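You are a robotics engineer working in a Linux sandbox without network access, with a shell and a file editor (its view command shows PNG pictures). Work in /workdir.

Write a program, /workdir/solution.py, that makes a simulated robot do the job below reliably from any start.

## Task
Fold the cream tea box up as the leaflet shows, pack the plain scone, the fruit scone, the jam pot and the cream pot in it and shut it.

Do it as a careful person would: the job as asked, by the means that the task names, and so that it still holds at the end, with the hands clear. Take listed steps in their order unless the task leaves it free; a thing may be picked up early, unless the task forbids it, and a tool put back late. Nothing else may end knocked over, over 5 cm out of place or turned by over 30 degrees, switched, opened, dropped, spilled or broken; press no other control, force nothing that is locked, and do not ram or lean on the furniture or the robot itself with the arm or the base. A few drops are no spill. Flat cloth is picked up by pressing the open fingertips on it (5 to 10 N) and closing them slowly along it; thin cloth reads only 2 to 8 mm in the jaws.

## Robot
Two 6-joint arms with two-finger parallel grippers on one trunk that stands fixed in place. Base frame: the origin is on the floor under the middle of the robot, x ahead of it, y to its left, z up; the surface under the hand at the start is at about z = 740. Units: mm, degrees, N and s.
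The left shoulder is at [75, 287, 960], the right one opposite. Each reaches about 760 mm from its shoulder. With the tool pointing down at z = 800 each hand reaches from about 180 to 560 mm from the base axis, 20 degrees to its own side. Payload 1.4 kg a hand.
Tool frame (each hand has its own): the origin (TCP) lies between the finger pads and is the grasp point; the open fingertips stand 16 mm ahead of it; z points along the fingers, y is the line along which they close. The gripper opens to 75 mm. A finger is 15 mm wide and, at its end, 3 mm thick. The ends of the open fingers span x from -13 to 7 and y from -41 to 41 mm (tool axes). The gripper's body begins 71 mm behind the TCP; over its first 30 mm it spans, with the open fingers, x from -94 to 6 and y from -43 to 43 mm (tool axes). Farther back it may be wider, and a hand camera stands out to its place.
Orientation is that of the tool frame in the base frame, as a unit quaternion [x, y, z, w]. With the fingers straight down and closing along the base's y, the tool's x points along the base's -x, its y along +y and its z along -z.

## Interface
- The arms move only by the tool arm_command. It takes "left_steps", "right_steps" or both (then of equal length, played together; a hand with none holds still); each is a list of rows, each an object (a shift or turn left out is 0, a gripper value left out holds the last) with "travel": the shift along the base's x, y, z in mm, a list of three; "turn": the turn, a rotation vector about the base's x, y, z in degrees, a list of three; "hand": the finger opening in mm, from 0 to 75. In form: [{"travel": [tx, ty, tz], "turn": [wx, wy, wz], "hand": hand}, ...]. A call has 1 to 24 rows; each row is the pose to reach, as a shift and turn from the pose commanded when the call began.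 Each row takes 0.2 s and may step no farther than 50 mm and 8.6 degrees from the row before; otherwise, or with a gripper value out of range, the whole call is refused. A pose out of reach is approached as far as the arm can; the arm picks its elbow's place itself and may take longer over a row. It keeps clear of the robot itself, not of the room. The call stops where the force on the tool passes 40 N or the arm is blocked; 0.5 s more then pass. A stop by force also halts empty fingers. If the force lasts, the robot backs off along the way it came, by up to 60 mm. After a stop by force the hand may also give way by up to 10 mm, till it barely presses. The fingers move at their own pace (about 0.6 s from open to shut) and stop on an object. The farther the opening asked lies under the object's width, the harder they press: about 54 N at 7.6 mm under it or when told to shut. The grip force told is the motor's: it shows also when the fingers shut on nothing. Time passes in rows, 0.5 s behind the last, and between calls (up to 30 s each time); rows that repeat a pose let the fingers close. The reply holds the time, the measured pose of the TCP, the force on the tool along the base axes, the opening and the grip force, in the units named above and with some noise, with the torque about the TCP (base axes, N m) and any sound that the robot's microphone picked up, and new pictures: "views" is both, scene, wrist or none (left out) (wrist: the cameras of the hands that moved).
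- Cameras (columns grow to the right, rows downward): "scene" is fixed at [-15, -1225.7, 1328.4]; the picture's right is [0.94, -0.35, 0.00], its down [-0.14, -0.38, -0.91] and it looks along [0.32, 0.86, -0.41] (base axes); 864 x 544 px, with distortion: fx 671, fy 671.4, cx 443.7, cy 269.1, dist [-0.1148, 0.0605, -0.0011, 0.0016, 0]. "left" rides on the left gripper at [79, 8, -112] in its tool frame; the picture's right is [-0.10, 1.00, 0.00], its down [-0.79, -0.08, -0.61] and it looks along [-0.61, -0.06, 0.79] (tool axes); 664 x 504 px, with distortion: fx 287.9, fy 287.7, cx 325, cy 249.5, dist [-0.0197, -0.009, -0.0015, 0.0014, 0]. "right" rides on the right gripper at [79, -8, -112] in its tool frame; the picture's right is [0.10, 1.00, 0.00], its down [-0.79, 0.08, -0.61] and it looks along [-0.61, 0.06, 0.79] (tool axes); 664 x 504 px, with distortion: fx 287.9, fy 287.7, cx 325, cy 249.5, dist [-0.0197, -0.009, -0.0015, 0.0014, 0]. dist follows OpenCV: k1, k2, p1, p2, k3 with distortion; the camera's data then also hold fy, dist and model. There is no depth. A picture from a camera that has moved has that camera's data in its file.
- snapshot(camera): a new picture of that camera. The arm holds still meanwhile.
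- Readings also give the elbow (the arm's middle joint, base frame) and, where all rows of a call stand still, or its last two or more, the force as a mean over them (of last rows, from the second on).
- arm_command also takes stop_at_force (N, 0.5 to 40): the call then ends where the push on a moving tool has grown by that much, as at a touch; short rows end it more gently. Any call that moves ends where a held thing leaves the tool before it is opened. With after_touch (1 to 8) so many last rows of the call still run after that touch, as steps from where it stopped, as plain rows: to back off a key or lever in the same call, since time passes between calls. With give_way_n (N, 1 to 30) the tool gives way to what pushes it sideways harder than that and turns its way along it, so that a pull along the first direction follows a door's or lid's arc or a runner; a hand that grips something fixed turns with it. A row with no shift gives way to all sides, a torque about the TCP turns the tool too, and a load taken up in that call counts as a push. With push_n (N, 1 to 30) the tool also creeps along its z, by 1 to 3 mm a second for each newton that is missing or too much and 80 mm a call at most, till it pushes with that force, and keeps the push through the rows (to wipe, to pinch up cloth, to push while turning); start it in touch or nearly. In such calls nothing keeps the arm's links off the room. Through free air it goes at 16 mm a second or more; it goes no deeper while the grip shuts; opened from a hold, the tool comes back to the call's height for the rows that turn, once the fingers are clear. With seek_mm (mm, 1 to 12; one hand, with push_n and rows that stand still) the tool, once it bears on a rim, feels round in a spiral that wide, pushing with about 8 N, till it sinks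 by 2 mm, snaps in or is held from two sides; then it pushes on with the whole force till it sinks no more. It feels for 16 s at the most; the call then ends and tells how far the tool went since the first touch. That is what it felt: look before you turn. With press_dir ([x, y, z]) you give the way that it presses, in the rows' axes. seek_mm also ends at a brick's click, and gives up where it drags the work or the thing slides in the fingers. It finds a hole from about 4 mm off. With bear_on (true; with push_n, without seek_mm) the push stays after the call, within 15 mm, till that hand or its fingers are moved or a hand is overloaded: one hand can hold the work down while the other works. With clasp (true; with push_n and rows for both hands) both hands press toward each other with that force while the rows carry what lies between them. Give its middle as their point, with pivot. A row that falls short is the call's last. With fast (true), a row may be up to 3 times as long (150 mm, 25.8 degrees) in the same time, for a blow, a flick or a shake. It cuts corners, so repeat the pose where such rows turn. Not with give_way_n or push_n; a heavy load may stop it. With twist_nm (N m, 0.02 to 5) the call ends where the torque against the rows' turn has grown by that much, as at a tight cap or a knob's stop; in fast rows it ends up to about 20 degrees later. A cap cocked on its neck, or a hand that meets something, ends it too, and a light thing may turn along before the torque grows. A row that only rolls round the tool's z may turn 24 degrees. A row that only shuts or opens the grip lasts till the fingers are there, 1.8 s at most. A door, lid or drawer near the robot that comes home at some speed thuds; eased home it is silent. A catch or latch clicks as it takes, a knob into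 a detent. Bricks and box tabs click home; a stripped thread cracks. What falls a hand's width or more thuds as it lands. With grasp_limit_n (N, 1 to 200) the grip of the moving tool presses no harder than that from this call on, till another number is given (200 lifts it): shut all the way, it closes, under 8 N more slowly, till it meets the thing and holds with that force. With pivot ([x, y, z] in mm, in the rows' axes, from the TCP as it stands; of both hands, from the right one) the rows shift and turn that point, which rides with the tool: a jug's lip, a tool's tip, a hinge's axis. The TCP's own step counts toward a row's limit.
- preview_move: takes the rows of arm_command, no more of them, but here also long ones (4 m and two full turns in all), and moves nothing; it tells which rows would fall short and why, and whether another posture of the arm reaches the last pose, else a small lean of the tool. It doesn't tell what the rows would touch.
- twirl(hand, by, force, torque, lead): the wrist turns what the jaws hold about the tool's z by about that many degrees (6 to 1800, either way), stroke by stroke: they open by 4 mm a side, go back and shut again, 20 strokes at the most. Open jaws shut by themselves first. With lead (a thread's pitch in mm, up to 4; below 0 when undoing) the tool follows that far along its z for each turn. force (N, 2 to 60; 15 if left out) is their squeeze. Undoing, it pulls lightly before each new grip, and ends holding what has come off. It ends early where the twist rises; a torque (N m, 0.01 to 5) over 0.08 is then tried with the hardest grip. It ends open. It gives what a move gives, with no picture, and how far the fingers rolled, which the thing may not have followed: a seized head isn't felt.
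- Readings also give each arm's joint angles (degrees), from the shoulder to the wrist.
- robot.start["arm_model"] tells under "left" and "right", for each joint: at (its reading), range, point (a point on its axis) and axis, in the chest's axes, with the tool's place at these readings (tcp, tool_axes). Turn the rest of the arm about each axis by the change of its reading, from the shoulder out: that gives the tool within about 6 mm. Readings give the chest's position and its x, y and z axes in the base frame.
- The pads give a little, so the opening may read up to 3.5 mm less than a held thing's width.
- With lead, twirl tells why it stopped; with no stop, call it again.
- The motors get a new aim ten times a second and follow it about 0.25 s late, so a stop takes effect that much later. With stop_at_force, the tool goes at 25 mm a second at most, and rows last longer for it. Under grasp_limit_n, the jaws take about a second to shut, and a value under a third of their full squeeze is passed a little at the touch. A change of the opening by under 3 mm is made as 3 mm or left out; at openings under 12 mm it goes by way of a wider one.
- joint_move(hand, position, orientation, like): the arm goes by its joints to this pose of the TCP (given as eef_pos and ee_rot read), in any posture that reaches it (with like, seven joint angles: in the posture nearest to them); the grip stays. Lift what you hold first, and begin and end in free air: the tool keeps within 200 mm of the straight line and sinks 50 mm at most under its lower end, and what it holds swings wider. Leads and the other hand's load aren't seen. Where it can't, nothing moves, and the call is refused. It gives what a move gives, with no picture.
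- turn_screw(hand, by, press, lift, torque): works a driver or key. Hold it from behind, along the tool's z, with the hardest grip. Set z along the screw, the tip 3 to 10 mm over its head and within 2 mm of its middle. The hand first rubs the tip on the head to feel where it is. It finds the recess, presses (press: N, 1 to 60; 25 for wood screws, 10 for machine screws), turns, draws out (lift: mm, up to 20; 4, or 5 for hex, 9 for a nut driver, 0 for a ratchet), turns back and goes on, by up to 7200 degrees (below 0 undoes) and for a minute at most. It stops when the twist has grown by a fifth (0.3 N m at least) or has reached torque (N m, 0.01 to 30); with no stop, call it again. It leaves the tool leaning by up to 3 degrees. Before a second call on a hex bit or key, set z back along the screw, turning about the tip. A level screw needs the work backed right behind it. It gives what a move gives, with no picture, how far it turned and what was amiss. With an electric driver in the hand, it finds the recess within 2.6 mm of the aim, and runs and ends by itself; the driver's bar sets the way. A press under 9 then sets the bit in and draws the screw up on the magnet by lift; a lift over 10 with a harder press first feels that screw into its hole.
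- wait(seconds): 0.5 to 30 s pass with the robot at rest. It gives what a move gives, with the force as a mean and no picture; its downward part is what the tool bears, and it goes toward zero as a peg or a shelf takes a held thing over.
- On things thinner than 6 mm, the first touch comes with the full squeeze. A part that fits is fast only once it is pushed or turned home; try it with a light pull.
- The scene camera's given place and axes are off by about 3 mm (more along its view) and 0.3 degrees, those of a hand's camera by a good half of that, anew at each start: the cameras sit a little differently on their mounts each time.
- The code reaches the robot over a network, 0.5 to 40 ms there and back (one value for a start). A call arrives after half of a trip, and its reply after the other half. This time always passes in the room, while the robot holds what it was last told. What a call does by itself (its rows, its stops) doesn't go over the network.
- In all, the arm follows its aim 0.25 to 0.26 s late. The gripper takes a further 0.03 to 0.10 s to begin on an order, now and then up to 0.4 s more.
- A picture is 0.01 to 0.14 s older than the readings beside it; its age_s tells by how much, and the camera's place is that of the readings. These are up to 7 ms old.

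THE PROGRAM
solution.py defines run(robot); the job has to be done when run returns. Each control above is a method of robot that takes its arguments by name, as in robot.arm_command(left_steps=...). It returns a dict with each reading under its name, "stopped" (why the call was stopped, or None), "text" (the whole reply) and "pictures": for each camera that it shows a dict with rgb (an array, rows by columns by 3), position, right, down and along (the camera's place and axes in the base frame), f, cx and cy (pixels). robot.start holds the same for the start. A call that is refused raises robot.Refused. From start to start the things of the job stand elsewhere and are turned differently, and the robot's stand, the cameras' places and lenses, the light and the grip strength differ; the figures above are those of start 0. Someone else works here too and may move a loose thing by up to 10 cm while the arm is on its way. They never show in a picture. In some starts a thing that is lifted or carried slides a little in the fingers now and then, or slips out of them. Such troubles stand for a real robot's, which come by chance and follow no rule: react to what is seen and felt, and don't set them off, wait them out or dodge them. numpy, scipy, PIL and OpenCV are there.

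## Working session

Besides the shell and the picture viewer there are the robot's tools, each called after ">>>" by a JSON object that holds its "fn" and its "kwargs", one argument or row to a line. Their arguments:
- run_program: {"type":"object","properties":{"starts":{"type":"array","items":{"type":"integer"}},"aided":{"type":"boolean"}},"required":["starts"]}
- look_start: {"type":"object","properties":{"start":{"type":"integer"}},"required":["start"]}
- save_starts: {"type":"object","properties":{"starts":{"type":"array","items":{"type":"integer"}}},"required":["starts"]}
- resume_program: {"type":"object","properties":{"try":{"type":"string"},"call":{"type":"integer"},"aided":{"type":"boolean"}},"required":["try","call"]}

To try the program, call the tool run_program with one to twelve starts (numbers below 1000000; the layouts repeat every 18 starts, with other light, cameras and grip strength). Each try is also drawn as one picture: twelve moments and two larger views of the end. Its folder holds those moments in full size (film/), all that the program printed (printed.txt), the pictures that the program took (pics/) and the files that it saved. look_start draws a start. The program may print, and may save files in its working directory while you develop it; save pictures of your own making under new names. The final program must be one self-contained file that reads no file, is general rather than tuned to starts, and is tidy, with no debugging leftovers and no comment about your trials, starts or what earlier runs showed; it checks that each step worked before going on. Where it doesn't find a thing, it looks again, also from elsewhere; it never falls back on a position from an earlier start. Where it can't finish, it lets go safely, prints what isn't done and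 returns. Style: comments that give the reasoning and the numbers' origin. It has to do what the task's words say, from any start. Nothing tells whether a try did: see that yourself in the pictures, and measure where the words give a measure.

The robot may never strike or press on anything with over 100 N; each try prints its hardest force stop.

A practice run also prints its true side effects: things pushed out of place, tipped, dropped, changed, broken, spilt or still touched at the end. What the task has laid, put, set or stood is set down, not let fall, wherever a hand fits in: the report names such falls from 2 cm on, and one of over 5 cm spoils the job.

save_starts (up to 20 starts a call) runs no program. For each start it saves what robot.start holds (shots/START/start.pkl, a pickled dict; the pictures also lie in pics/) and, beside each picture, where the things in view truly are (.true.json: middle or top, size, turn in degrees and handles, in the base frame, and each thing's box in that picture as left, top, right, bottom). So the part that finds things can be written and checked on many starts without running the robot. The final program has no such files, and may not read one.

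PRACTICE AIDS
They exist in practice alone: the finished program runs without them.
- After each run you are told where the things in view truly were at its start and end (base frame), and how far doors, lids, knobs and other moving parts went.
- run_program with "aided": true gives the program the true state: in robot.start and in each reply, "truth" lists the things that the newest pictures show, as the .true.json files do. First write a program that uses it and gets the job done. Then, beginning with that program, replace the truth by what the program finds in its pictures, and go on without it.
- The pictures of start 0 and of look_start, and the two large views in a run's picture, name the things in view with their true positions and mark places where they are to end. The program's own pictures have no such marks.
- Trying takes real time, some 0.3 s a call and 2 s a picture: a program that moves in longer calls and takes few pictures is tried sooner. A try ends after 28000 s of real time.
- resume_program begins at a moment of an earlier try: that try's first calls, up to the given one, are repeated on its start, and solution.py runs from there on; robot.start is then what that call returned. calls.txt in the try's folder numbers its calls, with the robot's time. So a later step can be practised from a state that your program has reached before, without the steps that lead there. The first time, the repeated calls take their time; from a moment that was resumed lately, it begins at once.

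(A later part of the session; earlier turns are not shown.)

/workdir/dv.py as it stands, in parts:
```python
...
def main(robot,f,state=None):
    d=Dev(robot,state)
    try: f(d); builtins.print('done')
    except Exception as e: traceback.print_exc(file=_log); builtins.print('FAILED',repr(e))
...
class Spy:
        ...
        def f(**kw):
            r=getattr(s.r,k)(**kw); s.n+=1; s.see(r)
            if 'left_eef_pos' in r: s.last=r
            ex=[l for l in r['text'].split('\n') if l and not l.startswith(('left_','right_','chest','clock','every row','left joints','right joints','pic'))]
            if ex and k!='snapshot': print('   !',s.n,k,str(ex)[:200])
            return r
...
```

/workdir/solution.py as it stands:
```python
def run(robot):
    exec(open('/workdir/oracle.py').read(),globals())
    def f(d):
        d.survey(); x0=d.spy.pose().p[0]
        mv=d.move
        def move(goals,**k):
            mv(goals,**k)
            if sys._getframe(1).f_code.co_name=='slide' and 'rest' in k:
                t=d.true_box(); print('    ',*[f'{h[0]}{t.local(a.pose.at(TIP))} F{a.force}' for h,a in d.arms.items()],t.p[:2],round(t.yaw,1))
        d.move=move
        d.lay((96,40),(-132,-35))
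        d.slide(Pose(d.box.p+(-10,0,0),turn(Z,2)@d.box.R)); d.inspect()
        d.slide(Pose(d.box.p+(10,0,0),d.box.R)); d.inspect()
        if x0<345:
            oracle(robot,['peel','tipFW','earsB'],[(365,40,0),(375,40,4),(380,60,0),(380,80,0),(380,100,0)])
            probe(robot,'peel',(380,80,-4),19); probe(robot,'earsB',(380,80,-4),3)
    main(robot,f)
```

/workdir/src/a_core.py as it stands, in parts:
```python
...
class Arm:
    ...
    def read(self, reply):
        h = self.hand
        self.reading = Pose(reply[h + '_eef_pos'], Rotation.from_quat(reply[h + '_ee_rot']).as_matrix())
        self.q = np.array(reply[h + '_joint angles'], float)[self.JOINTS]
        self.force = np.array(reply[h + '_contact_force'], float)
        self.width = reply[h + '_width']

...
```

```bash
cd /workdir; cat src/c_fold.py | tail -n +271
```

```text
        """Fold a panel whose edge stands off the table: a pad bears on the edge and pushes it up and over."""
        other, stiff, hinge = OTHER[hand], 195 / length, vec(*hinge, CARD / 2)
        R = stance(hand, out, 10, lean)
        point = corner(R, out, width)
        r = length - inset
        depth = np.clip(length * cos_sin(start)[1] - 2, 5, inset)     # of the fingertip under the edge

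        def at(angle, share=1.0, off=0):
            c, s = cos_sin(angle)
            along, normal = out * c + Z * s, Z * c - out * s
            if angle < 90:
                spot = hinge + out * (length * c + CARD / 2 * s) + Z * min(length * s - depth, r)
                force = stiff * (Z * np.clip((1 - 1.3 * s) / c, 0, 1) - out * np.interp(angle, (50, 90), (1.3, 1)))
            else:
                spot = hinge + r * along - normal * CARD / 2
                force = normal * (stiff * np.interp(angle, (90, 120), (1, length / r)) +
                                  np.interp(angle, (132, 143), (0, press)))
            # A crease that has been folded before is soft until it is back where it was then.
            soft = np.clip((angle - start + 10) / (0.67 * start), 0.3, 1) if start > 35 else 1
            return self.place(hand, spot + off * out, R, point, force=force * share * soft)

        self.lay(held, (hinge + out * (length * cos_sin(start)[0] + 5))[:2])
        self.approach({other: self.over(other, held, away), hand: at(start, 0, 9).shifted(30 * Z).opened(width)})
        self.hold(other, held, away)
        self.move({hand: [at(start, 0, 9), at(start, 0), at(start + 2)]}, step=8)
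        self.move({hand: [at(a) for a in np.linspace(start + 10, end, 10)]}, step=6)
        self.wait(10)       # the crease takes its set in this time
        self.move({hand: [at(end * 0.85, 0.6), at(end * 0.7, 0.3), at(end * 0.55, 0, 12)]})
        self.let_go()

    def tip(self, hand, side, y, held, hinge, out, end, follow=1.0, lean=30):
        """Start a crease: the other hand holds the panel flat while this one takes a side wall and tips the box up."""
        other, R = OTHER[hand], stance(hand, X, 0, lean)

        def at(angle, off=0):
            spot = vec(*hinge, CARD / 2) + turn(np.cross(Z, out), angle) @ (vec(side * 85.5, y, 17) - (*hinge, CARD / 2))
            return self.place(hand, spot - off * R[:, 2], turn(np.cross(Z, out), angle * follow) @ R, corner(R))

        self.lay(held)
        self.approach({other: self.over(other, held), hand: at(0, 45).opened(44)})
        self.move({hand: at(0)}, rest=1)
        self.grip(hand, 0, 30)
        self.hold(other, held, force=24)
        self.move({hand: [at(a) for a in np.linspace(0, end, 7)[1:]]}, step=10)
        self.wait(4)
        self.move({hand: [at(0.75 * end), at(0.45 * end)]})
        self.move({hand: [at(0.35 * end), at(0.2 * end), at(0)],
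                   other: self.lift_off[other] + [self.lift_off[other][-1].shifted(15 * Z)]})
        self.grip(hand, 44)
        self.move({hand: at(0, 40)}, step=20)
        self.rise(*HANDS)

    def ears(self, hand, sides, end):
        """Turn the ears at this hand's end of the box in, with the shut fingers for a peg."""
        other, way = OTHER[hand], SIGN[hand]

        def at(side, angle, share=1.0, off=0):
            c, s = cos_sin(angle)
            along, normal = way * Y * c - side * X * s, -way * Y * s - side * X * c
            # Pushed high up, the side wall would lean in and jam the ear on the card under it: the tip leads, low down.
            R = stance(hand, X * side, np.interp(angle, (-45, 0, 35, 80, 130), (5, 17, 17, 0, -10)), 31)
            # Where the ear passes over a slot, the peg rubs up and toward the crease, lest the ear's corner drop in.
            radius, z = np.interp(angle, (55, 110), (41, 36)), np.interp(angle, (55, 110), (8, 18))
            # The fingers' slanting edge meets the ear's top 14 mm ahead of their lowest corner.
            spot = vec(side * 85.5, way * (90.6 + min(8 * s, 25 * s)), z) + radius * along - (CARD / 2 + 5 + off) * normal
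            # An ear's short crease yields at 70 N mm.
            return self.place(hand, spot, R, corner(R), 0, normal * share * np.interp(angle, (-30, 10), (0, 70 / radius)))

        held = (0, -50 * way)
        self.lay(held, (132, 110 * way), (-120, 110 * way))
        self.approach({other: self.over(other, held), hand: at(sides[0], -45, 0, 9).shifted(50 * Z)})
        self.hold(other, held, force=24)
        for side in sides:
            beside, back = at(side, -45, 0, 9), at(side, 80, 0, 5)
            self.move({hand: [beside.shifted(43 * Z), beside]}, step=25)
            self.move({hand: [at(side, a) for a in (*range(-30, 131, 20), end)]}, step=9)
            self.wait(8)
            self.move({hand: [at(side, 130, 0.6), at(side, 100, 0.2), back, back.shifted(40 * Z)]})
        self.let_go()

    def nudge(self, side, inward):
        """Push a side wall upright. Its crease holds it anywhere within 5 degrees of where it would spring to."""
        R = stance('left', X, 0, 31)

        def path(*spots):
            return [self.place('left', vec(side * x, 65, z), R, corner(R), 0) for x, z in spots]

        self.approach({'right': self.over('right', (0, -50)), 'left': path((116, 60))})
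        self.hold('right', (0, -50), force=24)
        self.move({'left': path((116, 22), (84 - inward, 22))}, step=14, rest=1)
        self.move({'left': path((110, 22), (110, 60))}, step=14)
        self.let_go()

    def roll(self, start, rolled):
        """Raise the front wall and roll the inner wall over and down: the inner finger leads the inner wall round,
        while the outer one comes to stand behind the front wall, so that shutting the jaws drives the tabs home."""
        hand, held, reach = 'left', (0, -55), 27

        def ray(angle):
            return vec(0, *cos_sin(angle))

        def pose(spot, tilt, width, force):
            return self.place(hand, spot, stance(hand, Y, tilt), vec(0, -width / 2 - 1.5, TIP[2]), width, force)

        def raising(angle, share=1.0, off=0):
            tilt = np.interp(angle, (30, 90), (35, 25))
            edge = vec(0, 89 + off, CARD / 2) + 89.4 * ray(angle)
            # The finger's back, which tapers by 10 degrees, bears on the edge 12 mm above the tip.
            return pose(edge - 12 * ray(100 - tilt) + 2.8 * ray(10 - tilt), tilt, np.interp(angle, (50, 90), (0, 50)),
                        ray(190 - tilt) * np.interp(angle, (20, 60), (5, 3)) * share)

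        def catching(y, z, force=0):
            # The jaws are wide open and well tilted, so that the inner wall rises between them.
            return pose(vec(0, y, z) + 76.5 * ray(135), 45, 75, -force * Y)

        def rolling(angle):
            tilt = np.interp(angle, (60, 90, 135), (25, 20, 8))
            crease = vec(0, 89, 44.3) + 6.7 * ray(90 + min(90, 0.8 * angle))
            spot = crease + reach * ray(90 + angle) + 2.8 * ray(angle)
            # The outer finger passes the top of the front wall 10 mm off, then closes in on it.
            behind = np.interp(angle, (90, 118), (101, 92))
            width = min(50, (behind - spot[1]) / cos_sin(tilt)[0] - 1.5) if angle > 60 else 50
            return pose(spot, tilt, width, -ray(angle) * 195 / reach * (1, angle < 90, 1))

        self.lay(held, (0, 188))
        if rolled < 55:
            self.approach({'right': self.over('right', held), hand: raising(start, 0, 14).shifted(35 * Z)})
            self.hold('right', held)
            self.move({hand: [raising(start, 0, 14), raising(start, 0)]}, step=8)
            self.move({hand: [raising(a) for a in np.linspace(start, max(start, 50), 4)]}, step=8)
            self.move({hand: [raising(a) for a in np.linspace(62, 90, 6)]}, step=8)
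            self.move({hand: [rolling(a) for a in range(0, 91, 15)]}, step=5)
        else:
            # The wall has been rolled before and has sprung back: the outer finger raises it again.
            self.approach({'right': self.over('right', held), hand: catching(132, 55)})
            self.hold('right', held)
            self.move({hand: [catching(132, 26), catching(91, 29, 3)]}, step=8)
        # The jaws answer sooner than the arm, so each opening is given one row late.
        self.move({hand: [rolling(min(a, 135)).opened(rolling(a - 7.5).w)
                          for a in np.arange(97.5 if rolled < 55 else 120, 143, 7.5)]})
        self.clinch()

    def clinch(self):
        """With the left jaws astride the rolled wall, pinch its foot so that the tabs scrape along to their slots."""
        def astride(y, z, width=None):
            return self.place('left', vec(0, y, z), DOWN, width=width)

        # The tabs are longer than the wall is high: the inner wall swings in a little raised, then is drawn down.
        self.move({'left': [astride(79, 18, 29), astride(79, 9, 29)]}, step=4, rest=1)
        for light in (15, 19, 23):
            self.move({'left': astride(82, 9, 22)})
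            self.grip('left', 0, 30)
            self.grip('left', 0)
            self.move({'left': astride(85.6, 9)})
            # Under a light grip the pads slide down the wall, at 1.1 times that force, and draw the tabs in.
            self.grip('left', 0, light)
            self.move({'left': astride(85.6, 3 - 1.1 * light / 1.6)}, step=3, rest=2)
            self.move({'left': astride(85.6, 5)})
            self.grip('left', 16)
            if self.clicks >= 2:
                break
        self.grip('left', 50)
        self.let_go()

    def seat(self):
        """Press the top of the rolled wall down, so that the tabs go in all the way."""
        spot = (0, 84.5, 45.7)
        self.approach({'left': self.over('left', spot, 0)})
        self.hold('left', spot, 0, 24)
        self.let_go()

    def lift_lid(self):
        """Start the back wall's crease by lifting the lid by its near wing, which turns in the jaws as on a pin."""
        hand, held, end = 'right', (0, 20), 58

        def at(angle, off=0):
            R = stance(hand, X, 0, 30 - 0.5 * angle)
            return self.place(hand, vec(0, -89, CARD / 2) + turn(-X, angle) @ vec(-79.5, -135, 14) - off * R[:, 2], R)

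        self.lay(held, (-100, -224))
        self.approach({'left': self.over('left', held), hand: at(0, 45).opened(40)})
        self.move({hand: at(0)}, rest=1)
        self.grip(hand, 0, 20)
        self.hold('left', held, force=20)
        self.move({hand: [at(a) for a in np.linspace(0, end, 6)[1:]]}, step=14)
        self.wait(3)
        self.move({hand: [at(0.75 * end), at(0.45 * end)]}, step=14)
        self.grip(hand, 30)
        self.move({hand: at(0.45 * end, 50)}, step=20)
        self.let_go()

    def behind_lid(self, wall, lid, width=0, r=148, off=0, force=None):
        """The right hand with its front finger on the lid's outer face, or under its edge while the lid lies low."""
        tilt = np.interp(wall + lid, (35, 75), (55, 30))
        off += 20 * cos_sin(max(0, 100 - tilt - wall - lid))[1]
        return self.place('right', on_lid(wall, lid, r, off), stance('right', -Y, tilt), vec(0, width / 2 + 3, TIP[2]),
                          width, force)

    def raise_wall(self):
        """Push the lid up from behind until the back wall stands against the sides."""
        held, low = (0, 20), self.angles['back wall'] + self.angles['lid'] - 12
        self.approach({'left': self.over('left', held), 'right': self.behind_lid(low, 0, r=200)}, right=TABLE + 150)
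        self.hold('left', held, force=20)
        self.move({'right': [self.behind_lid(a, a / 7) for a in np.linspace(low, 90, 7)] + [self.behind_lid(90, 20)]}, step=16)
        self.wait(10)
        self.move({'right': [self.behind_lid(80, 10), self.behind_lid(60, 5), self.behind_lid(45, 0, off=20)]}, step=22)
        self.move(self.lift_off, step=8)
        # The hand stands under the lid's edge, and must leave backward before it can rise.
        self.move({'right': Pose(self.box.at((0, -290, 215)), self.box.R @ stance('right', -Y, 15))}, step=30, twist=8)

    def shut_lid(self, push=8):
        """Shut the lid. Only the flap's friction keeps it down, so the flap has to be sprung in past the front wall."""
        wall, lid = self.angles['back wall'], self.angles['lid']

        def guide(y, z, force=0):
            # At this lean the slanting side of the shut fingers stands upright; the spot is its lower end.
            return self.place('left', vec(0, y, z), stance('left', X, 0, 48), vec(-6, 0, TIP[2]), 0, -force * Y)

        def astride(lid, forward=0, down=0):
            # The front finger bears on the lid, and the rear one stands behind the back wall.
            return self.behind_lid(88, lid, 75, 66, force=forward * Y - down * Z)

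        beside = self.behind_lid(wall - 12, lid, r=200 if wall + lid < 75 else 148)
        above = self.place('right', vec(0, self.box.local(beside.at(TIP))[1] - 15, 215), stance('right', -Y, 10), width=0)
        self.approach({'right': above, 'left': guide(112, 75)}, right=TABLE + 215)
        self.move({'right': beside}, step=40, twist=8)
        # The left hand keeps the box from sliding while the right one pushes the lid over.
        self.move({'right': self.behind_lid(wall - 12, lid), 'left': [guide(104, 34), guide(91, 34)]})
        self.move({'right': [self.behind_lid(a, max(lid, a / 7)) for a in np.linspace(wall, max(wall, 70), 4)] +
                   [self.behind_lid(80, max(lid, 11), 40), self.behind_lid(90, max(lid, 12), 75), self.behind_lid(90, max(lid, 30), 75)]}, step=16)
        self.move({'right': [self.behind_lid(90, max(lid, 45), 75, 115), self.behind_lid(90, 58, 75, 66, force=-2 * Z)]})
        # The wings are now inside the back ears, and hold the wall up.
        self.move({'left': guide(106, 60)})
        self.move({'right': astride(73, 1, 2.5)}, step=5, rest=1)
        self.move({'right': astride(73, push - 1, 3), 'left': guide(72, 60, push)}, step=6, rest=2)
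        self.move({'right': astride(88, push - 1, 8), 'left': guide(78, 58, push)}, step=3, rest=2)
        self.move({'right': astride(88, 0, 8), 'left': guide(105, 64)}, rest=1)
        self.move({'right': astride(92, 0, 16)}, step=4, rest=1)
        self.wait(14)
        self.move({'right': [self.behind_lid(90, 90, 75, 64), self.behind_lid(90, 90, 75, 58, 50)]}, step=8)
```

```bash
cd /workdir; cat src/d_pack.py src/e_job.py
```

```text
# ---------------------------------------------------------------- packing

class Packer(Folder):
    """Finds the food and sets it into the box. An item's place is the middle of its foot, in the base frame."""

    TRAY = 5        # height of a tray's floor
    GRIP = 21       # height of the grasp point over an item's foot, which leaves the fingertips 3 mm off the floor
    CARRY = 60      # height of a carried item's foot: over the walls, even after it has slid by 10 mm

    def __init__(self, robot):
        super().__init__(robot)
        self.packed = {}    # where each item stands, in the frame of the box

    def headroom(self, start, end):
        """The height at which a fingertip clears the card on the straight way between two places."""
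        card, way = self.box.at(self.outline()), np.linspace(start, end, 20)
        near = np.linalg.norm(card[:, None, :2] - way[:, :2], axis=2).min(1) < 75
        return max(self.SAFE, card[near, 2].max(initial=0) + 22)

    def go(self, hand, pose):
        self.travel({hand: pose}, **{hand: self.headroom(self.arms[hand].pose.p, pose.p)})

    def park(self, hand):
        """Take a hand out of the other's way, to where it looks at the box."""
        if SIGN[hand] * self.arms[hand].pose.p[1] < 280:
            self.go(hand, Pose((330, 290 * SIGN[hand], TABLE + 235), turn(Z, -15 * SIGN[hand]) @ DOWN, 75))

    def glimpse(self, name, hand):
        """The item's place as this hand's camera sees it (None if it doesn't), and how well it matches."""
        view, height = self.views([hand])[0], FOOD[name].height
        taken = [self.box.at(spot) for other, spot in self.packed.items() if other != name]
        top, match = view.food(name, TABLE + CARD + height, taken)
        around = view.project(top + [40 * vec(*cos_sin(a), 0) - height * Z for a in range(0, 360, 15)])
        floor = TABLE + (self.TRAY if np.mean(view.sample(view.tint, around) > 2.1) > 0.2 else
                         CARD if np.abs(self.box.local(top)[:2]).max() < 84 else 0)
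        return view.ground(view.project(top), floor + height) - height * Z if match > 0.5 else None, match

    def find(self, name):
        """Look the item's side of the table over, from near to far, then the box, then the other side."""
        sightings = []
        for hand in FOOD[name].hand, OTHER[FOOD[name].hand]:
            self.park(OTHER[hand])
            for x, y, lean in (330, 390, 15), (370, 380, 30), (300, 330, 0), (320, 150, 5):
                place = vec(x, y * SIGN[hand], TABLE + 235)
                self.go(hand, Pose(place, self.facing(hand, place, lean), 75))
                sightings.append(self.glimpse(name, hand))
                # The other kind of scone matches by 0.8 at the most.
                if sightings[-1][1] > (0.85 if 'scone' in name else 0.6):
                    break
            foot = max(sightings, key=lambda sighting: sighting[1])[0]
            if foot is not None:
                return foot
        raise Trouble(f'the {name} is not to be seen')

    def carriage(self, name, start, R):
        """Poses that take an item from just over its place to just over its spot, where the tool has the axes R."""
        end = self.place(FOOD[name].hand, vec(*FOOD[name].spot, self.CARRY + self.GRIP), R, np.zeros(3))
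        way = [Pose((*start.p[:2], end.p[2]), start.R), end]
        high = self.headroom(start.p, end.p) + 12
        if high > self.SAFE + 25:
            # The item stays low until it is behind the raised lid, and crosses that where the arm reaches highest.
            behind = Pose(self.box.at((0, self.outline()[:, 1].min() - 70, self.CARRY + self.GRIP)), end.R)
            way[1:1] = [behind] + [p.shifted(Z * (high - p.p[2])) for p in (behind, end)]
        return way

    def choose(self, name, foot):
        """Tool axes for taking the item and for setting it down, with one lean, that keep the whole way in reach."""
        hand = FOOD[name].hand
        arm, height = self.arms[hand], {hand: self.headroom(self.arms[hand].pose.p, foot)}
        # In the box the jaws close across the diagonal, or, under the lid, nearly along the sides.
        yaws = (-35, -55) if hand == 'left' else (10, 25)
        for swing, yaw, lean in itertools.product((0, 40, -40), yaws, (24, 15, 32, 7, 40)):
            taking, putting = self.facing(hand, foot, lean, swing), turn(Z, yaw) @ stance(hand, Y, 0, lean)
            way = [Pose(foot + (self.GRIP + z) * Z, taking) for z in (65, 0)]
            way += self.carriage(name, way[0], putting)
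            way.append(way[-1].shifted(-self.CARRY * Z))
            if min(arm.solve(pose)[1] for pose in way) > 7 and self.route({hand: way}, height):
                return taking, putting
        raise Trouble(f'the {name} is out of reach')

    def aim_at(self, name, foot):
        """Bring the open jaws down over the item, looking on the way, for it may be moved meanwhile."""
        hand = FOOD[name].hand
        for _ in range(4):
            taking, putting = self.choose(name, foot)
            for height in 65, 38:
                pose = Pose(foot + (self.GRIP + height) * Z, taking, 75)
                self.go(hand, pose) if height > 50 else self.move({hand: pose}, rest=2)
                expected, foot = foot, self.glimpse(name, hand)[0]
                if foot is None:
                    raise Trouble(f'the {name} has gone')
                if np.linalg.norm(foot - expected) > 25:
                    break
            else:
                return Pose(foot + self.GRIP * Z, taking), putting
        raise Trouble(f'the {name} does not stay put')

    def holds(self, name):
        return 1.5 * FOOD[name].radius < self.arms[FOOD[name].hand].width < 56

    def bear(self, name, poses, **options):
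        """Move the hand that holds the item, and see that it still does."""
        self.move({FOOD[name].hand: poses}, carrying=True, **options)
        if not self.holds(name):
            raise Trouble(f'the {name} is not in the hand')

    def set_down(self, name, pose):
        hand = FOOD[name].hand
        self.bear(name, pose.shifted(14 * Z), step=14)
        self.bear(name, pose.shifted(2 * Z), step=6, rest=2)
        self.grip(hand, self.arms[hand].width + 12)
        self.move({hand: [pose.shifted(35 * Z), pose.shifted(65 * Z).opened(75)]}, step=15, rest=2)

    def carry(self, name, foot):
        """Take the item to its spot in the box. If that fails with the item in hand, it is put back."""
        hand, arm = FOOD[name].hand, self.arms[FOOD[name].hand]
        self.park(OTHER[hand])
        grasp, putting = self.aim_at(name, foot)
        self.move({hand: [grasp.shifted(34 * Z), grasp]}, step=8, rest=1)
        # A scone dents from 7 N on.
        self.grip(hand, 0, 4 if 'scone' in name else 12)
        way = self.carriage(name, grasp, putting)
        try:
            self.bear(name, way[0], step=12)
            for pose in way[1:]:
                self.bear(name, pose, step=28, twist=6)
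            self.wait(0.5)
            self.look()
            end = self.carriage(name, grasp, putting)[-1]
            self.bear(name, end)
            self.set_down(name, end.shifted((CARD - self.CARRY) * Z))
        except Trouble:
            if self.holds(name):
                back = min(range(len(way)), key=lambda i: np.linalg.norm(way[i].p - arm.pose.p))
                self.bear(name, way[back::-1], step=20)
                self.set_down(name, grasp)
            raise


# ---------------------------------------------------------------- the job

class Job(Packer):
    """The leaflet's steps. Each is checked by sight or by sound, and repeated until it holds."""

    def work(self, what, done, act, *creases, tries=4):
        """Repeat act(attempt) until done(). The act gives the angles it should leave, as a start for the look."""
        for attempt in range(tries):
            if done():
                return
            try:
                self.angles.update(act(attempt) or {})
            except (Trouble, self.robot.Refused) as trouble:
                print(f'{what}: {trouble}')
                self.retreat()
            self.inspect(*creases)
        if not done():
            raise Trouble(f'could not {what}')

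    def fold_sides(self):
        for s, hand in ((1, 'left'), (-1, 'right')):
            name, *ears = (SIDES[s] + part for part in (' side', ' front ear', ' back ear'))

            def act(attempt):
                start = self.angles[name]
                if start > 7:
                    # Past 136 degrees the ears meet the card and bend back, which takes 4.5 N more.
                    self.sweep(hand, (0, -55 * s), (84 * s, 60 * s), s * X, 43, start, 148 - 2 * s + 3 * (start > 70), 4.5)
                    return {name: 86, **dict.fromkeys(ears, -12)}
                if s > 0:
                    self.peel()
                else:
                    self.tip('left', 1, 45, (-97, -50), (-84, 0), -X, 46)
                return {name: 15}

            self.work(f'raise the {name}', lambda: self.angles[name] > 82, act, name, *ears, tries=7)

    def fold_ears(self, hand, end, order, angle):
        names = {s: f'{SIDES[s]} {end} ear' for s in order}

        def out():
            # A side that leans in shows that its ear has caught in a slot before it was creased.
            return [s for s in order if self.angles[names[s]] < 76 or self.angles[SIDES[s] + ' side'] > 93 and end == 'front']

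        def act(attempt):
            sides = out()
            self.ears(hand, sides, angle + 4 * attempt)
            return {names[s]: 92 for s in sides}

        self.work(f'turn the {end} ears in', lambda: not out(), act, *names.values(), tries=3)

    def fold_front(self):
        if self.clicks >= 2:
            return
        self.fold_ears('left', 'front', (-1, 1), 142)
        wall = 'front wall', 'wall top', 'inner wall'

        def start(attempt):
            self.tip('right', -1, -62, (5, 112), (0, 89), Y, 33 + 4 * attempt, lean=34)
            return {'front wall': 13}

        def roll(attempt):
            self.roll(self.angles['front wall'], self.angles['wall top'] + self.angles['inner wall'])
            return dict(zip(wall, (89, 81, 99) if self.clicks else (52, 53, 10)))

        self.work('start the front wall', lambda: self.angles['front wall'] > 8, start, 'front wall')
        # A side that leans out lifts the tip of its ear into the way of the inner wall.
        for s, side in SIDES.items():
            with contextlib.suppress(Trouble):
                self.work(f'set the {side} side upright', lambda: self.angles[side + ' side'] > 85.5 or self.angles['front wall'] > 75,
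                          lambda attempt: self.nudge(s, 3 * attempt), side + ' side', tries=2)
        self.work('latch the front wall', lambda: self.clicks >= 2, roll, *wall, tries=3)
        self.seat()
        # The latched wall holds itself, the front ears and the sides square.
        square = dict(zip(wall, (89, 88, 91)), **{side + part: 90 for side in SIDES.values() for part in (' side', ' front ear')})
        self.angles.update(square)
        self.sight.locked.update(square)
        self.inspect()

    def fold_back_ears(self):
        self.fold_ears('right', 'back', (1, -1), 146)

    def fold_wings(self):
        for s in (-1, 1):
            name = SIDES[s] + ' wing'

            def act(attempt):
                start = self.angles[name]
                if start > 7:
                    self.sweep('right', (-30 * s, -178), (79.5 * s, -268), s * X, 33.5, start, 144 + 3 * (start > 70),
                               width=34, away=42, inset=8)
                    return {name: 87}
                self.tip('left', -s, 0, (93 * s, -230), (84 * s, 0), s * X, 43, follow=0.7 if s > 0 else 1, lean=35)
                return {name: 15}

            self.work(f'fold the {name}', lambda: self.angles[name] > 84, act, name, tries=6)

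    def fold_flap(self):
        def act(attempt):
            start = self.angles['flap']
            if start > 7:
                self.sweep('right', (0, -175), (0, -300.2), -Y, 34, start, 94 + 8 * (start > 35),
                           lean=5, width=34, away=42, inset=8)
                return {'flap': 58}
            self.tip('left', -1, -30, (0, -318), (0, -300.2), -Y, 38, follow=0.3)
            return {'flap': 13}

        self.work('fold the flap', lambda: self.angles['flap'] > 48, act, 'flap', tries=6)

    def fold_back(self):
        def act(attempt):
            if self.angles['back wall'] + self.angles['lid'] > 13:
                self.raise_wall()
                return {'back wall': 46, 'lid': 10}
            self.lift_lid()
            return {'back wall': 20, 'lid': 0}

        # It springs back to about half, and stands only once the lid is shut.
        self.work('raise the back wall', lambda: self.angles['back wall'] > 34, act, 'back wall', 'lid', tries=5)

    def pack(self):
        for name, food in FOOD.items():
            foot = None
            for _ in range(5):
                try:
                    foot = self.find(name) if foot is None else foot
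                    if np.linalg.norm(self.box.local(foot)[:2] - food.spot) < 12:
                        self.packed[name] = self.box.local(foot)
                        break
                    self.carry(name, foot)
                    foot = self.glimpse(name, food.hand)[0]
                except (Trouble, self.robot.Refused) as trouble:
                    print(f'pack the {name}: {trouble}')
                    foot = None
            else:
                raise Trouble(f'could not pack the {name}')

    def shut(self):
        def act(attempt):
            self.shut_lid()
            return {'back wall': 88, 'lid': 94, 'flap': 85}

        self.inspect('back wall', 'lid')
        self.work('shut the lid', lambda: self.angles['back wall'] > 80 and self.angles['lid'] > 86, act, 'back wall', 'lid')


def run(robot):
    job = Job(robot)
    steps = [('find the blank', job.survey), ('raise the sides', job.fold_sides), ('roll the front wall', job.fold_front),
             ('turn the back ears in', job.fold_back_ears), ('fold the wings', job.fold_wings),
             ('fold the flap', job.fold_flap), ('raise the back wall', job.fold_back),
             ('pack the food', job.pack), ('shut the lid', job.shut)]
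    for i, (_, step) in enumerate(steps):
        try:
            step()
        except (Trouble, robot.Refused) as trouble:
            print(f'Stopped: {trouble}. Not done:', ', '.join(what for what, _ in steps[i:]))
            job.retreat()
            return
    print('The box is folded, packed and shut.')
```

```bash
cd /workdir; cat src/*.py > solution.py; python3 -c "import solution"; cat > stub.sh <<'E'
#!/bin/bash
# ./stub.sh "body of f(d)" [state]
printf 'def run(robot):\n    exec(open("/workdir/dv.py").read(),globals())\n    def f(d):\n        %s\n    main(robot,f%s)\n' "$1" "${2:+,'$2'}" > /workdir/solution.py
E
chmod +x stub.sh; python3 lg.py 081_start123
```

```text
12 survey (347,74) 20.0 edge 204 [-0.8 -0.5 2.5] [0.8 0.2 -0.6] | 12 PEEL | 12 SLIDE [396 56] | 23 i [86 80] (367,63) 10.9 | 23 SLIDE [396 56] | 34 i [91 81] (372,61) 8.8 LW=3/0? | 34 SLIDE [396 56] | 45 i [90 81] (376,59) 7.1 RS=-3/0 | 45 SLIDE [396 56] | 49 a [80 79] (376,59) 7.2 FL=3/0 | 56 i [91 82] (378,59) 6.5 | 60 a [89 43] (378,59) 6.5 FL=0/0? | floor -0.5 | held LS=27 BW=8 | held LS=46 BW=15 | 82 i [88 84] (380,59) 6.0 LS=16/18? LFE=3/1 LBE=3/0 | 82 SWEEP left 43 16 146 4 | 82 SLIDE [396 56] | 93 i [91 83] (381,59) 5.5 | 97 a [86 69] (381,59) 5.6 RS=1/1 | held LS=148 LFE=-32 LBE=-32 | 109 i [90 89] box[381.1 60 ] 5.9 LS=88/88 LFE=-15/-15 LBE=-14/-15 | 109 TIP left 1 45 46 | 109 SLIDE [396 56] | 120 i [90 88] (381,59) 5.5 | held RS=45 BW=15 | 139 i [90 90] (383,60) 5.7 RS=18/17 | 139 SWEEP right 43 18 150 4 | held RS=147 RFE=-31 RBE=-30 | 155 i [78 82] box[384.2 60 ] 6.0 RS=88/87 RFE=-15/-14 RBE=-14/-14 FL=3/0? | 155 EARS left [-1, 1] 142 | held RFE=142 | held LS=79 RFE=84 LFE=144 | 175 i [87 72] (383,59) 6.1 RS=84/83 LS=80/79? RFE=85/84 LFE=87/85 | 175 TIP right -1 -62 33 | held FW=33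 | 194 i [73 70] (381,61) 6.2 RS=89/88 FW=12/12 | 194 NUDGE 1 0 | 198 a [74 65] (382,61) 6.2 FL=0/0? | 208 i [75 84] box[382.6 62 ] 6.3 LS=89/88? | 208 ROLL 12 2 | 208 SLIDE [396 56] | 219 i [83 74] (385,59) 4.6 | 223 a [77 76] (385,60) 4.5 LW=6/1? | 262 i [61 69] (385,60) 4.6 RFE=84/90 LFE=86/90 FW=90/90 WT=95/78 IW=80/101 | OVERRIDE WT | OVERRIDE IW | 262 ROLL 90 179 | 266 a [80 79] (385,60) 4.6 RFE=84/90 WT=80/78 IW=101/101 | ! 277 ['heard: click, click'] | 286 i [63 67] (385,60) 4.6 IW=107/99 | 286 SEAT | 290 a [87 68] (385,60) 4.5 IW=106/99 | 298 i [60 73] box[384.9 60 ] 4.6 RFE=90/90 LFE=90/90 WT=88/89 IW=91/90 | 298 EARS right [1, -1] 146 | 302 a [83 52] (386,60) 4.8 RBE=-18/-14? LW=2/1 | held LBE=160 | held RBE=149 LBE=95 | 318 i [60 83] (385,60) 4.5 RBE=88/88 LBE=95/95? LW=5/1? | 318 TIP left 1 0 43 | 322 a [74 52] (385,59) 4.5 LW=2/1? | held RW=38 | 337 i [62 82] (386,59) 4.5 RW=11/15 | 337 SWEEP right 34 11 144 | 341 a [88 57] (387,58) 4.3 RW=16/15 | held RW=146 | 353 i [55 75] box[385.5 58 ] 5.3 RW=88/86 | 353 TIP left -1 0 43 | held BW=-12 LID=12 LW=30 | 372 i [59 87] (386,57) 5.6 LW=17/13 | 372 SWEEP right 34 17 144 | 376 a [76 50] (387,56) 5.4 RW=85/86 LW=14/13 | held LW=86 | 388 i [61 89] (391,54) 2.1 LW=42/48 | 388 SWEEP right 34 42 144 | 392 a [75 61] (391,53) 2.1 LW=48/48 | held LW=150 | 404 i [57 86] (397,50) -0.6 LW=89/90 | 404 TIP left -1 -30 38 | held BW=-26 LID=-8 FL=47 | 423 i [47 59] (396,48) -0.8 RBE=84/88 LBE=99/95? BW=2/6~ LID=-3/2 FL=19/18? | 423 SWEEP right 34 19 94 | 427 a [31 77] (396,48) -0.7 LBE=99/95 BW=2/-6 LID=-3/2 FL=16/18 | held BW=-6 LID=4 FL=102 | 439 i [54 61] (396,47) -0.8 BW=1/2~ LID=-2/4 FL=60/59 | 439 LIFT_LID | 443 a [60 69] (396,48) -0.8 LBE=96/95? LID=-2/4 | held BW=58~ | 458 i [57 72] (397,46) -0.9 RBE=88/88 BW=21/20~ LID=-3/-1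 | 458 RAISE_WALL | 464 a [86 10] (397,46) -0.9 LBE=94/95 FL=57/59 | held BW=91~ LID=18 | 478 i [58 77] (397,45) -1.1 BW=43/44~ LID=6/6 RW=87/86 | 483 see plain [363 401 745] 0.78 | 486 see plain None 0.24 | 489 see plain [278 419 745] 0.98 | 489 CARRY plain scone | ! 490 pv ["left: row 5 (the arm would meet the robot's body; 29.0 mm and 0.0 degrees | ! 491 pv ["left: row 7 (the arm would meet the robot's body; 29.0 mm and 0.0 degrees | ! 493 pv ["left: row 7 (the arm would meet the robot's body; 27.0 mm and 0.0 degrees | 497 see plain [275 419 745] 0.98 | 499 see plain [276 418 745] 0.95 | 502 bear z 83 w 40.3 [6 4 -10] tilt 1 | 506 carry [43 57] (397,46) -0.9 LBE=97/94 LID=5/10~ FL=61/59 | 512 see plain [432 78 743] 0.96 | 515 see fruit [362 401 745] 0.97 | 515 CARRY fruit scone | 519 see fruit [362 399 745] 0.95 | 521 see fruit [363 399 745] 0.93 | 524 bear z 83 w 42.5 [6 3 -8] tilt 0 | 528 carry [61 59] (396,46) -0.8 LID=5/10~ | 534 see fruit [364 79 743] 0.90 | 539 see jam p [315 -353 745] 0.89 | 539 CARRY jam pot | 543 see jam p [315 -351 745] 0.85 | 545 see jam p [315 -351 745] 0.80 | 555 carry [20 65] (400,46) -1.7 LID=5/6? RW=84/86? | 561 see jam p [433 11 743] 0.87 | 564 see cream [387 -407 745] 0.91 | 564 CARRY cream pot | 568 see cream [388 -407 745] 0.90 | 570 see cream [388 -407 745] 0.93 | 580 carry FAILED [36 28] (400,46) -1.7 | 586 see cream [367 15 743] 0.96 | 590 i [60 71] (397,45) -1.0 BW=47/44~ LID=1/6 LW=84/89 | 590 SHUT_LID | 594 a [67 78] (397,46) -0.9 LBE=93/94? LID=1/6 LW=88/89 | held BW=87 LID=95 FL=84 | 610 i FAILED [9 8] (397,46) -0.9 LBE=93/89? BW=88/87 LID=94/95 FL=85/84 | 614 i [50 63] (397,50) -0.6 RW=87/88 | END (397,50) -0.6 RS=90/90 LS=90/90? RFE=90/90 LFE=90/90? RBE=88/89 LBE=93/89? FW=89/89 WT=88/88 IW=91/91 BW=87/87 LID=93/95 FL=85/84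 RW=87/88 LW=88/89?
```

>>> {"fn": "run_program", "kwargs": {
  "starts": [123],
  "aided": true
}}

```text
start 123: the program ran to its end; ended at 823 s after 508 calls; force stops 0; side effects: none; picture: runs/084_start123/film.png
truly, at the start (base frame, mm): cream tea box middle [349.0, 75.0, 741.0], turned -160.0 degrees; plain scone middle [282.0, 422.0, 760.0], turned 167.0 degrees; cream tea box inside top [350.0, 74.0, 743.0], turned -160.0 degrees; fruit scone middle [370.0, 402.0, 760.0], turned -153.0 degrees; jam pot middle [317.0, -351.0, 760.0], turned -123.0 degrees; cream pot middle [392.0, -400.0, 759.0], turned -123.0 degrees; cream tea box front wall middle [312.0, 180.0, 741.0], turned to -0.0 degrees (shut 90.0, open 0.0); cream tea box wall top middle [304.0, 203.0, 741.0], turned to 0.0 degrees (shut 90.0, open 0.0); cream tea box left front ear middle [411.0, 217.0, 741.0], turned to -0.0 degrees (shut 90.0, open 0.0); cream tea box inner wall middle [296.0, 226.0, 741.0], turned to 0.0 degrees (shut 90.0, open 0.0); cream tea box left side middle [449.0, 111.0, 741.0], turned to 0.0 degrees (shut 90.0, open 0.0); cream tea box right front ear middle [212.0, 146.0, 741.0], turned to -0.0 degrees (shut 90.0, open 0.0); cream tea box right back ear middle [287.0, -64.0, 741.0], turned to 0.0 degrees (shut 90.0, open 0.0); cream tea box right side middle [250.0, 40.0, 741.0], turned to 0.0 degrees (shut 90.0, open 0.0); cream tea box right lid wing middle [333.0, -163.0, 741.0], turned to 0.0 degrees (shut 90.0, open 0.0); cream tea box back wall middle [387.0, -29.0, 741.0], turned to -0.0 degrees (shut 90.0, open 0.0)
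truly, at the end (base frame, mm): cream tea box inside top [387.0, 55.0, 743.0], turned 180.0 degrees; cream tea box wall top middle [387.0, 143.0, 785.0], turned to 88.3 degrees (shut 90.0, open 0.0); cream tea box right side middle [302.0, 57.0, 763.0], turned to 89.6 degrees (shut 90.0, open 0.0); cream tea box right lid wing middle [306.0, 52.0, 765.0], turned to 87.8 degrees (shut 90.0, open 0.0); cream tea box lid middle [387.0, 50.0, 781.0], turned to 95.0 degrees (shut 90.0, open 0.0); cream tea box inner wall middle [387.0, 139.0, 764.0], turned to 90.7 degrees (shut 90.0, open 0.0); cream tea box front wall middle [387.0, 146.0, 763.0], turned to 89.3 degrees (shut 90.0, open 0.0); cream tea box lid flap middle [387.0, 135.0, 761.0], turned to 84.5 degrees (shut 90.0, open 0.0); cream tea box right back ear middle [327.0, -29.0, 763.0], turned to 89.3 degrees (shut 90.0, open 0.0); cream tea box back wall middle [387.0, -33.0, 763.0], turned to 87.2 degrees (shut 90.0, open 0.0); cream tea box left side middle [471.0, 57.0, 763.0], turned to 90.0 degrees (shut 90.0, open 0.0); preserves tray middle [354.0, -376.0, 745.0], turned -123.0 degrees; scone tray middle [326.0, 412.0, 745.0], turned -103.0 degrees; box leaflet middle [674.0, 31.0, 873.0], turned -89.0 degrees
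truly, parts that move: cream tea box front wall turns from 90 (shut) to 0 (open) degrees: -0 at the start, -0.1 to 90 on the way, 89.3 at the end; cream tea box wall top turns from 90 (shut) to 0 (open) degrees: 0 at the start, 0 to 97.7 on the way, 88.3 at the end; cream tea box left front ear turns from 90 (shut) to 0 (open) degrees: -0 at the start, -28.3 to 143.2 on the way, 89.5 at the end; cream tea box inner wall turns from 90 (shut) to 0 (open) degrees: 0 at the start, 0 to 108.5 on the way, 90.7 at the end; cream tea box left side turns from 90 (shut) to 0 (open) degrees: 0 at the start, 0 to 146.7 on the way, 90 at the end; cream tea box right front ear turns from 90 (shut) to 0 (open) degrees: -0 at the start, -27.9 to 141.7 on the way, 89.5 at the end; cream tea box right back ear turns from 90 (shut) to 0 (open) degrees: 0 at the start, -27.9 to 147.6 on the way, 89.3 at the end; cream tea box right side turns from 90 (shut) to 0 (open) degrees: 0 at the start, -0.1 to 146.2 on the way, 89.6 at the end
pack the plain scone: the left hand could not get there
The box is folded, packed and shut.
```

```bash
cd /workdir; cp solution.py safe1.py; ./stub.sh "whole(d)"; cat solution.py
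```

```text
def run(robot):
    exec(open("/workdir/dv.py").read(),globals())
    def f(d):
        whole(d)
    main(robot,f)
```

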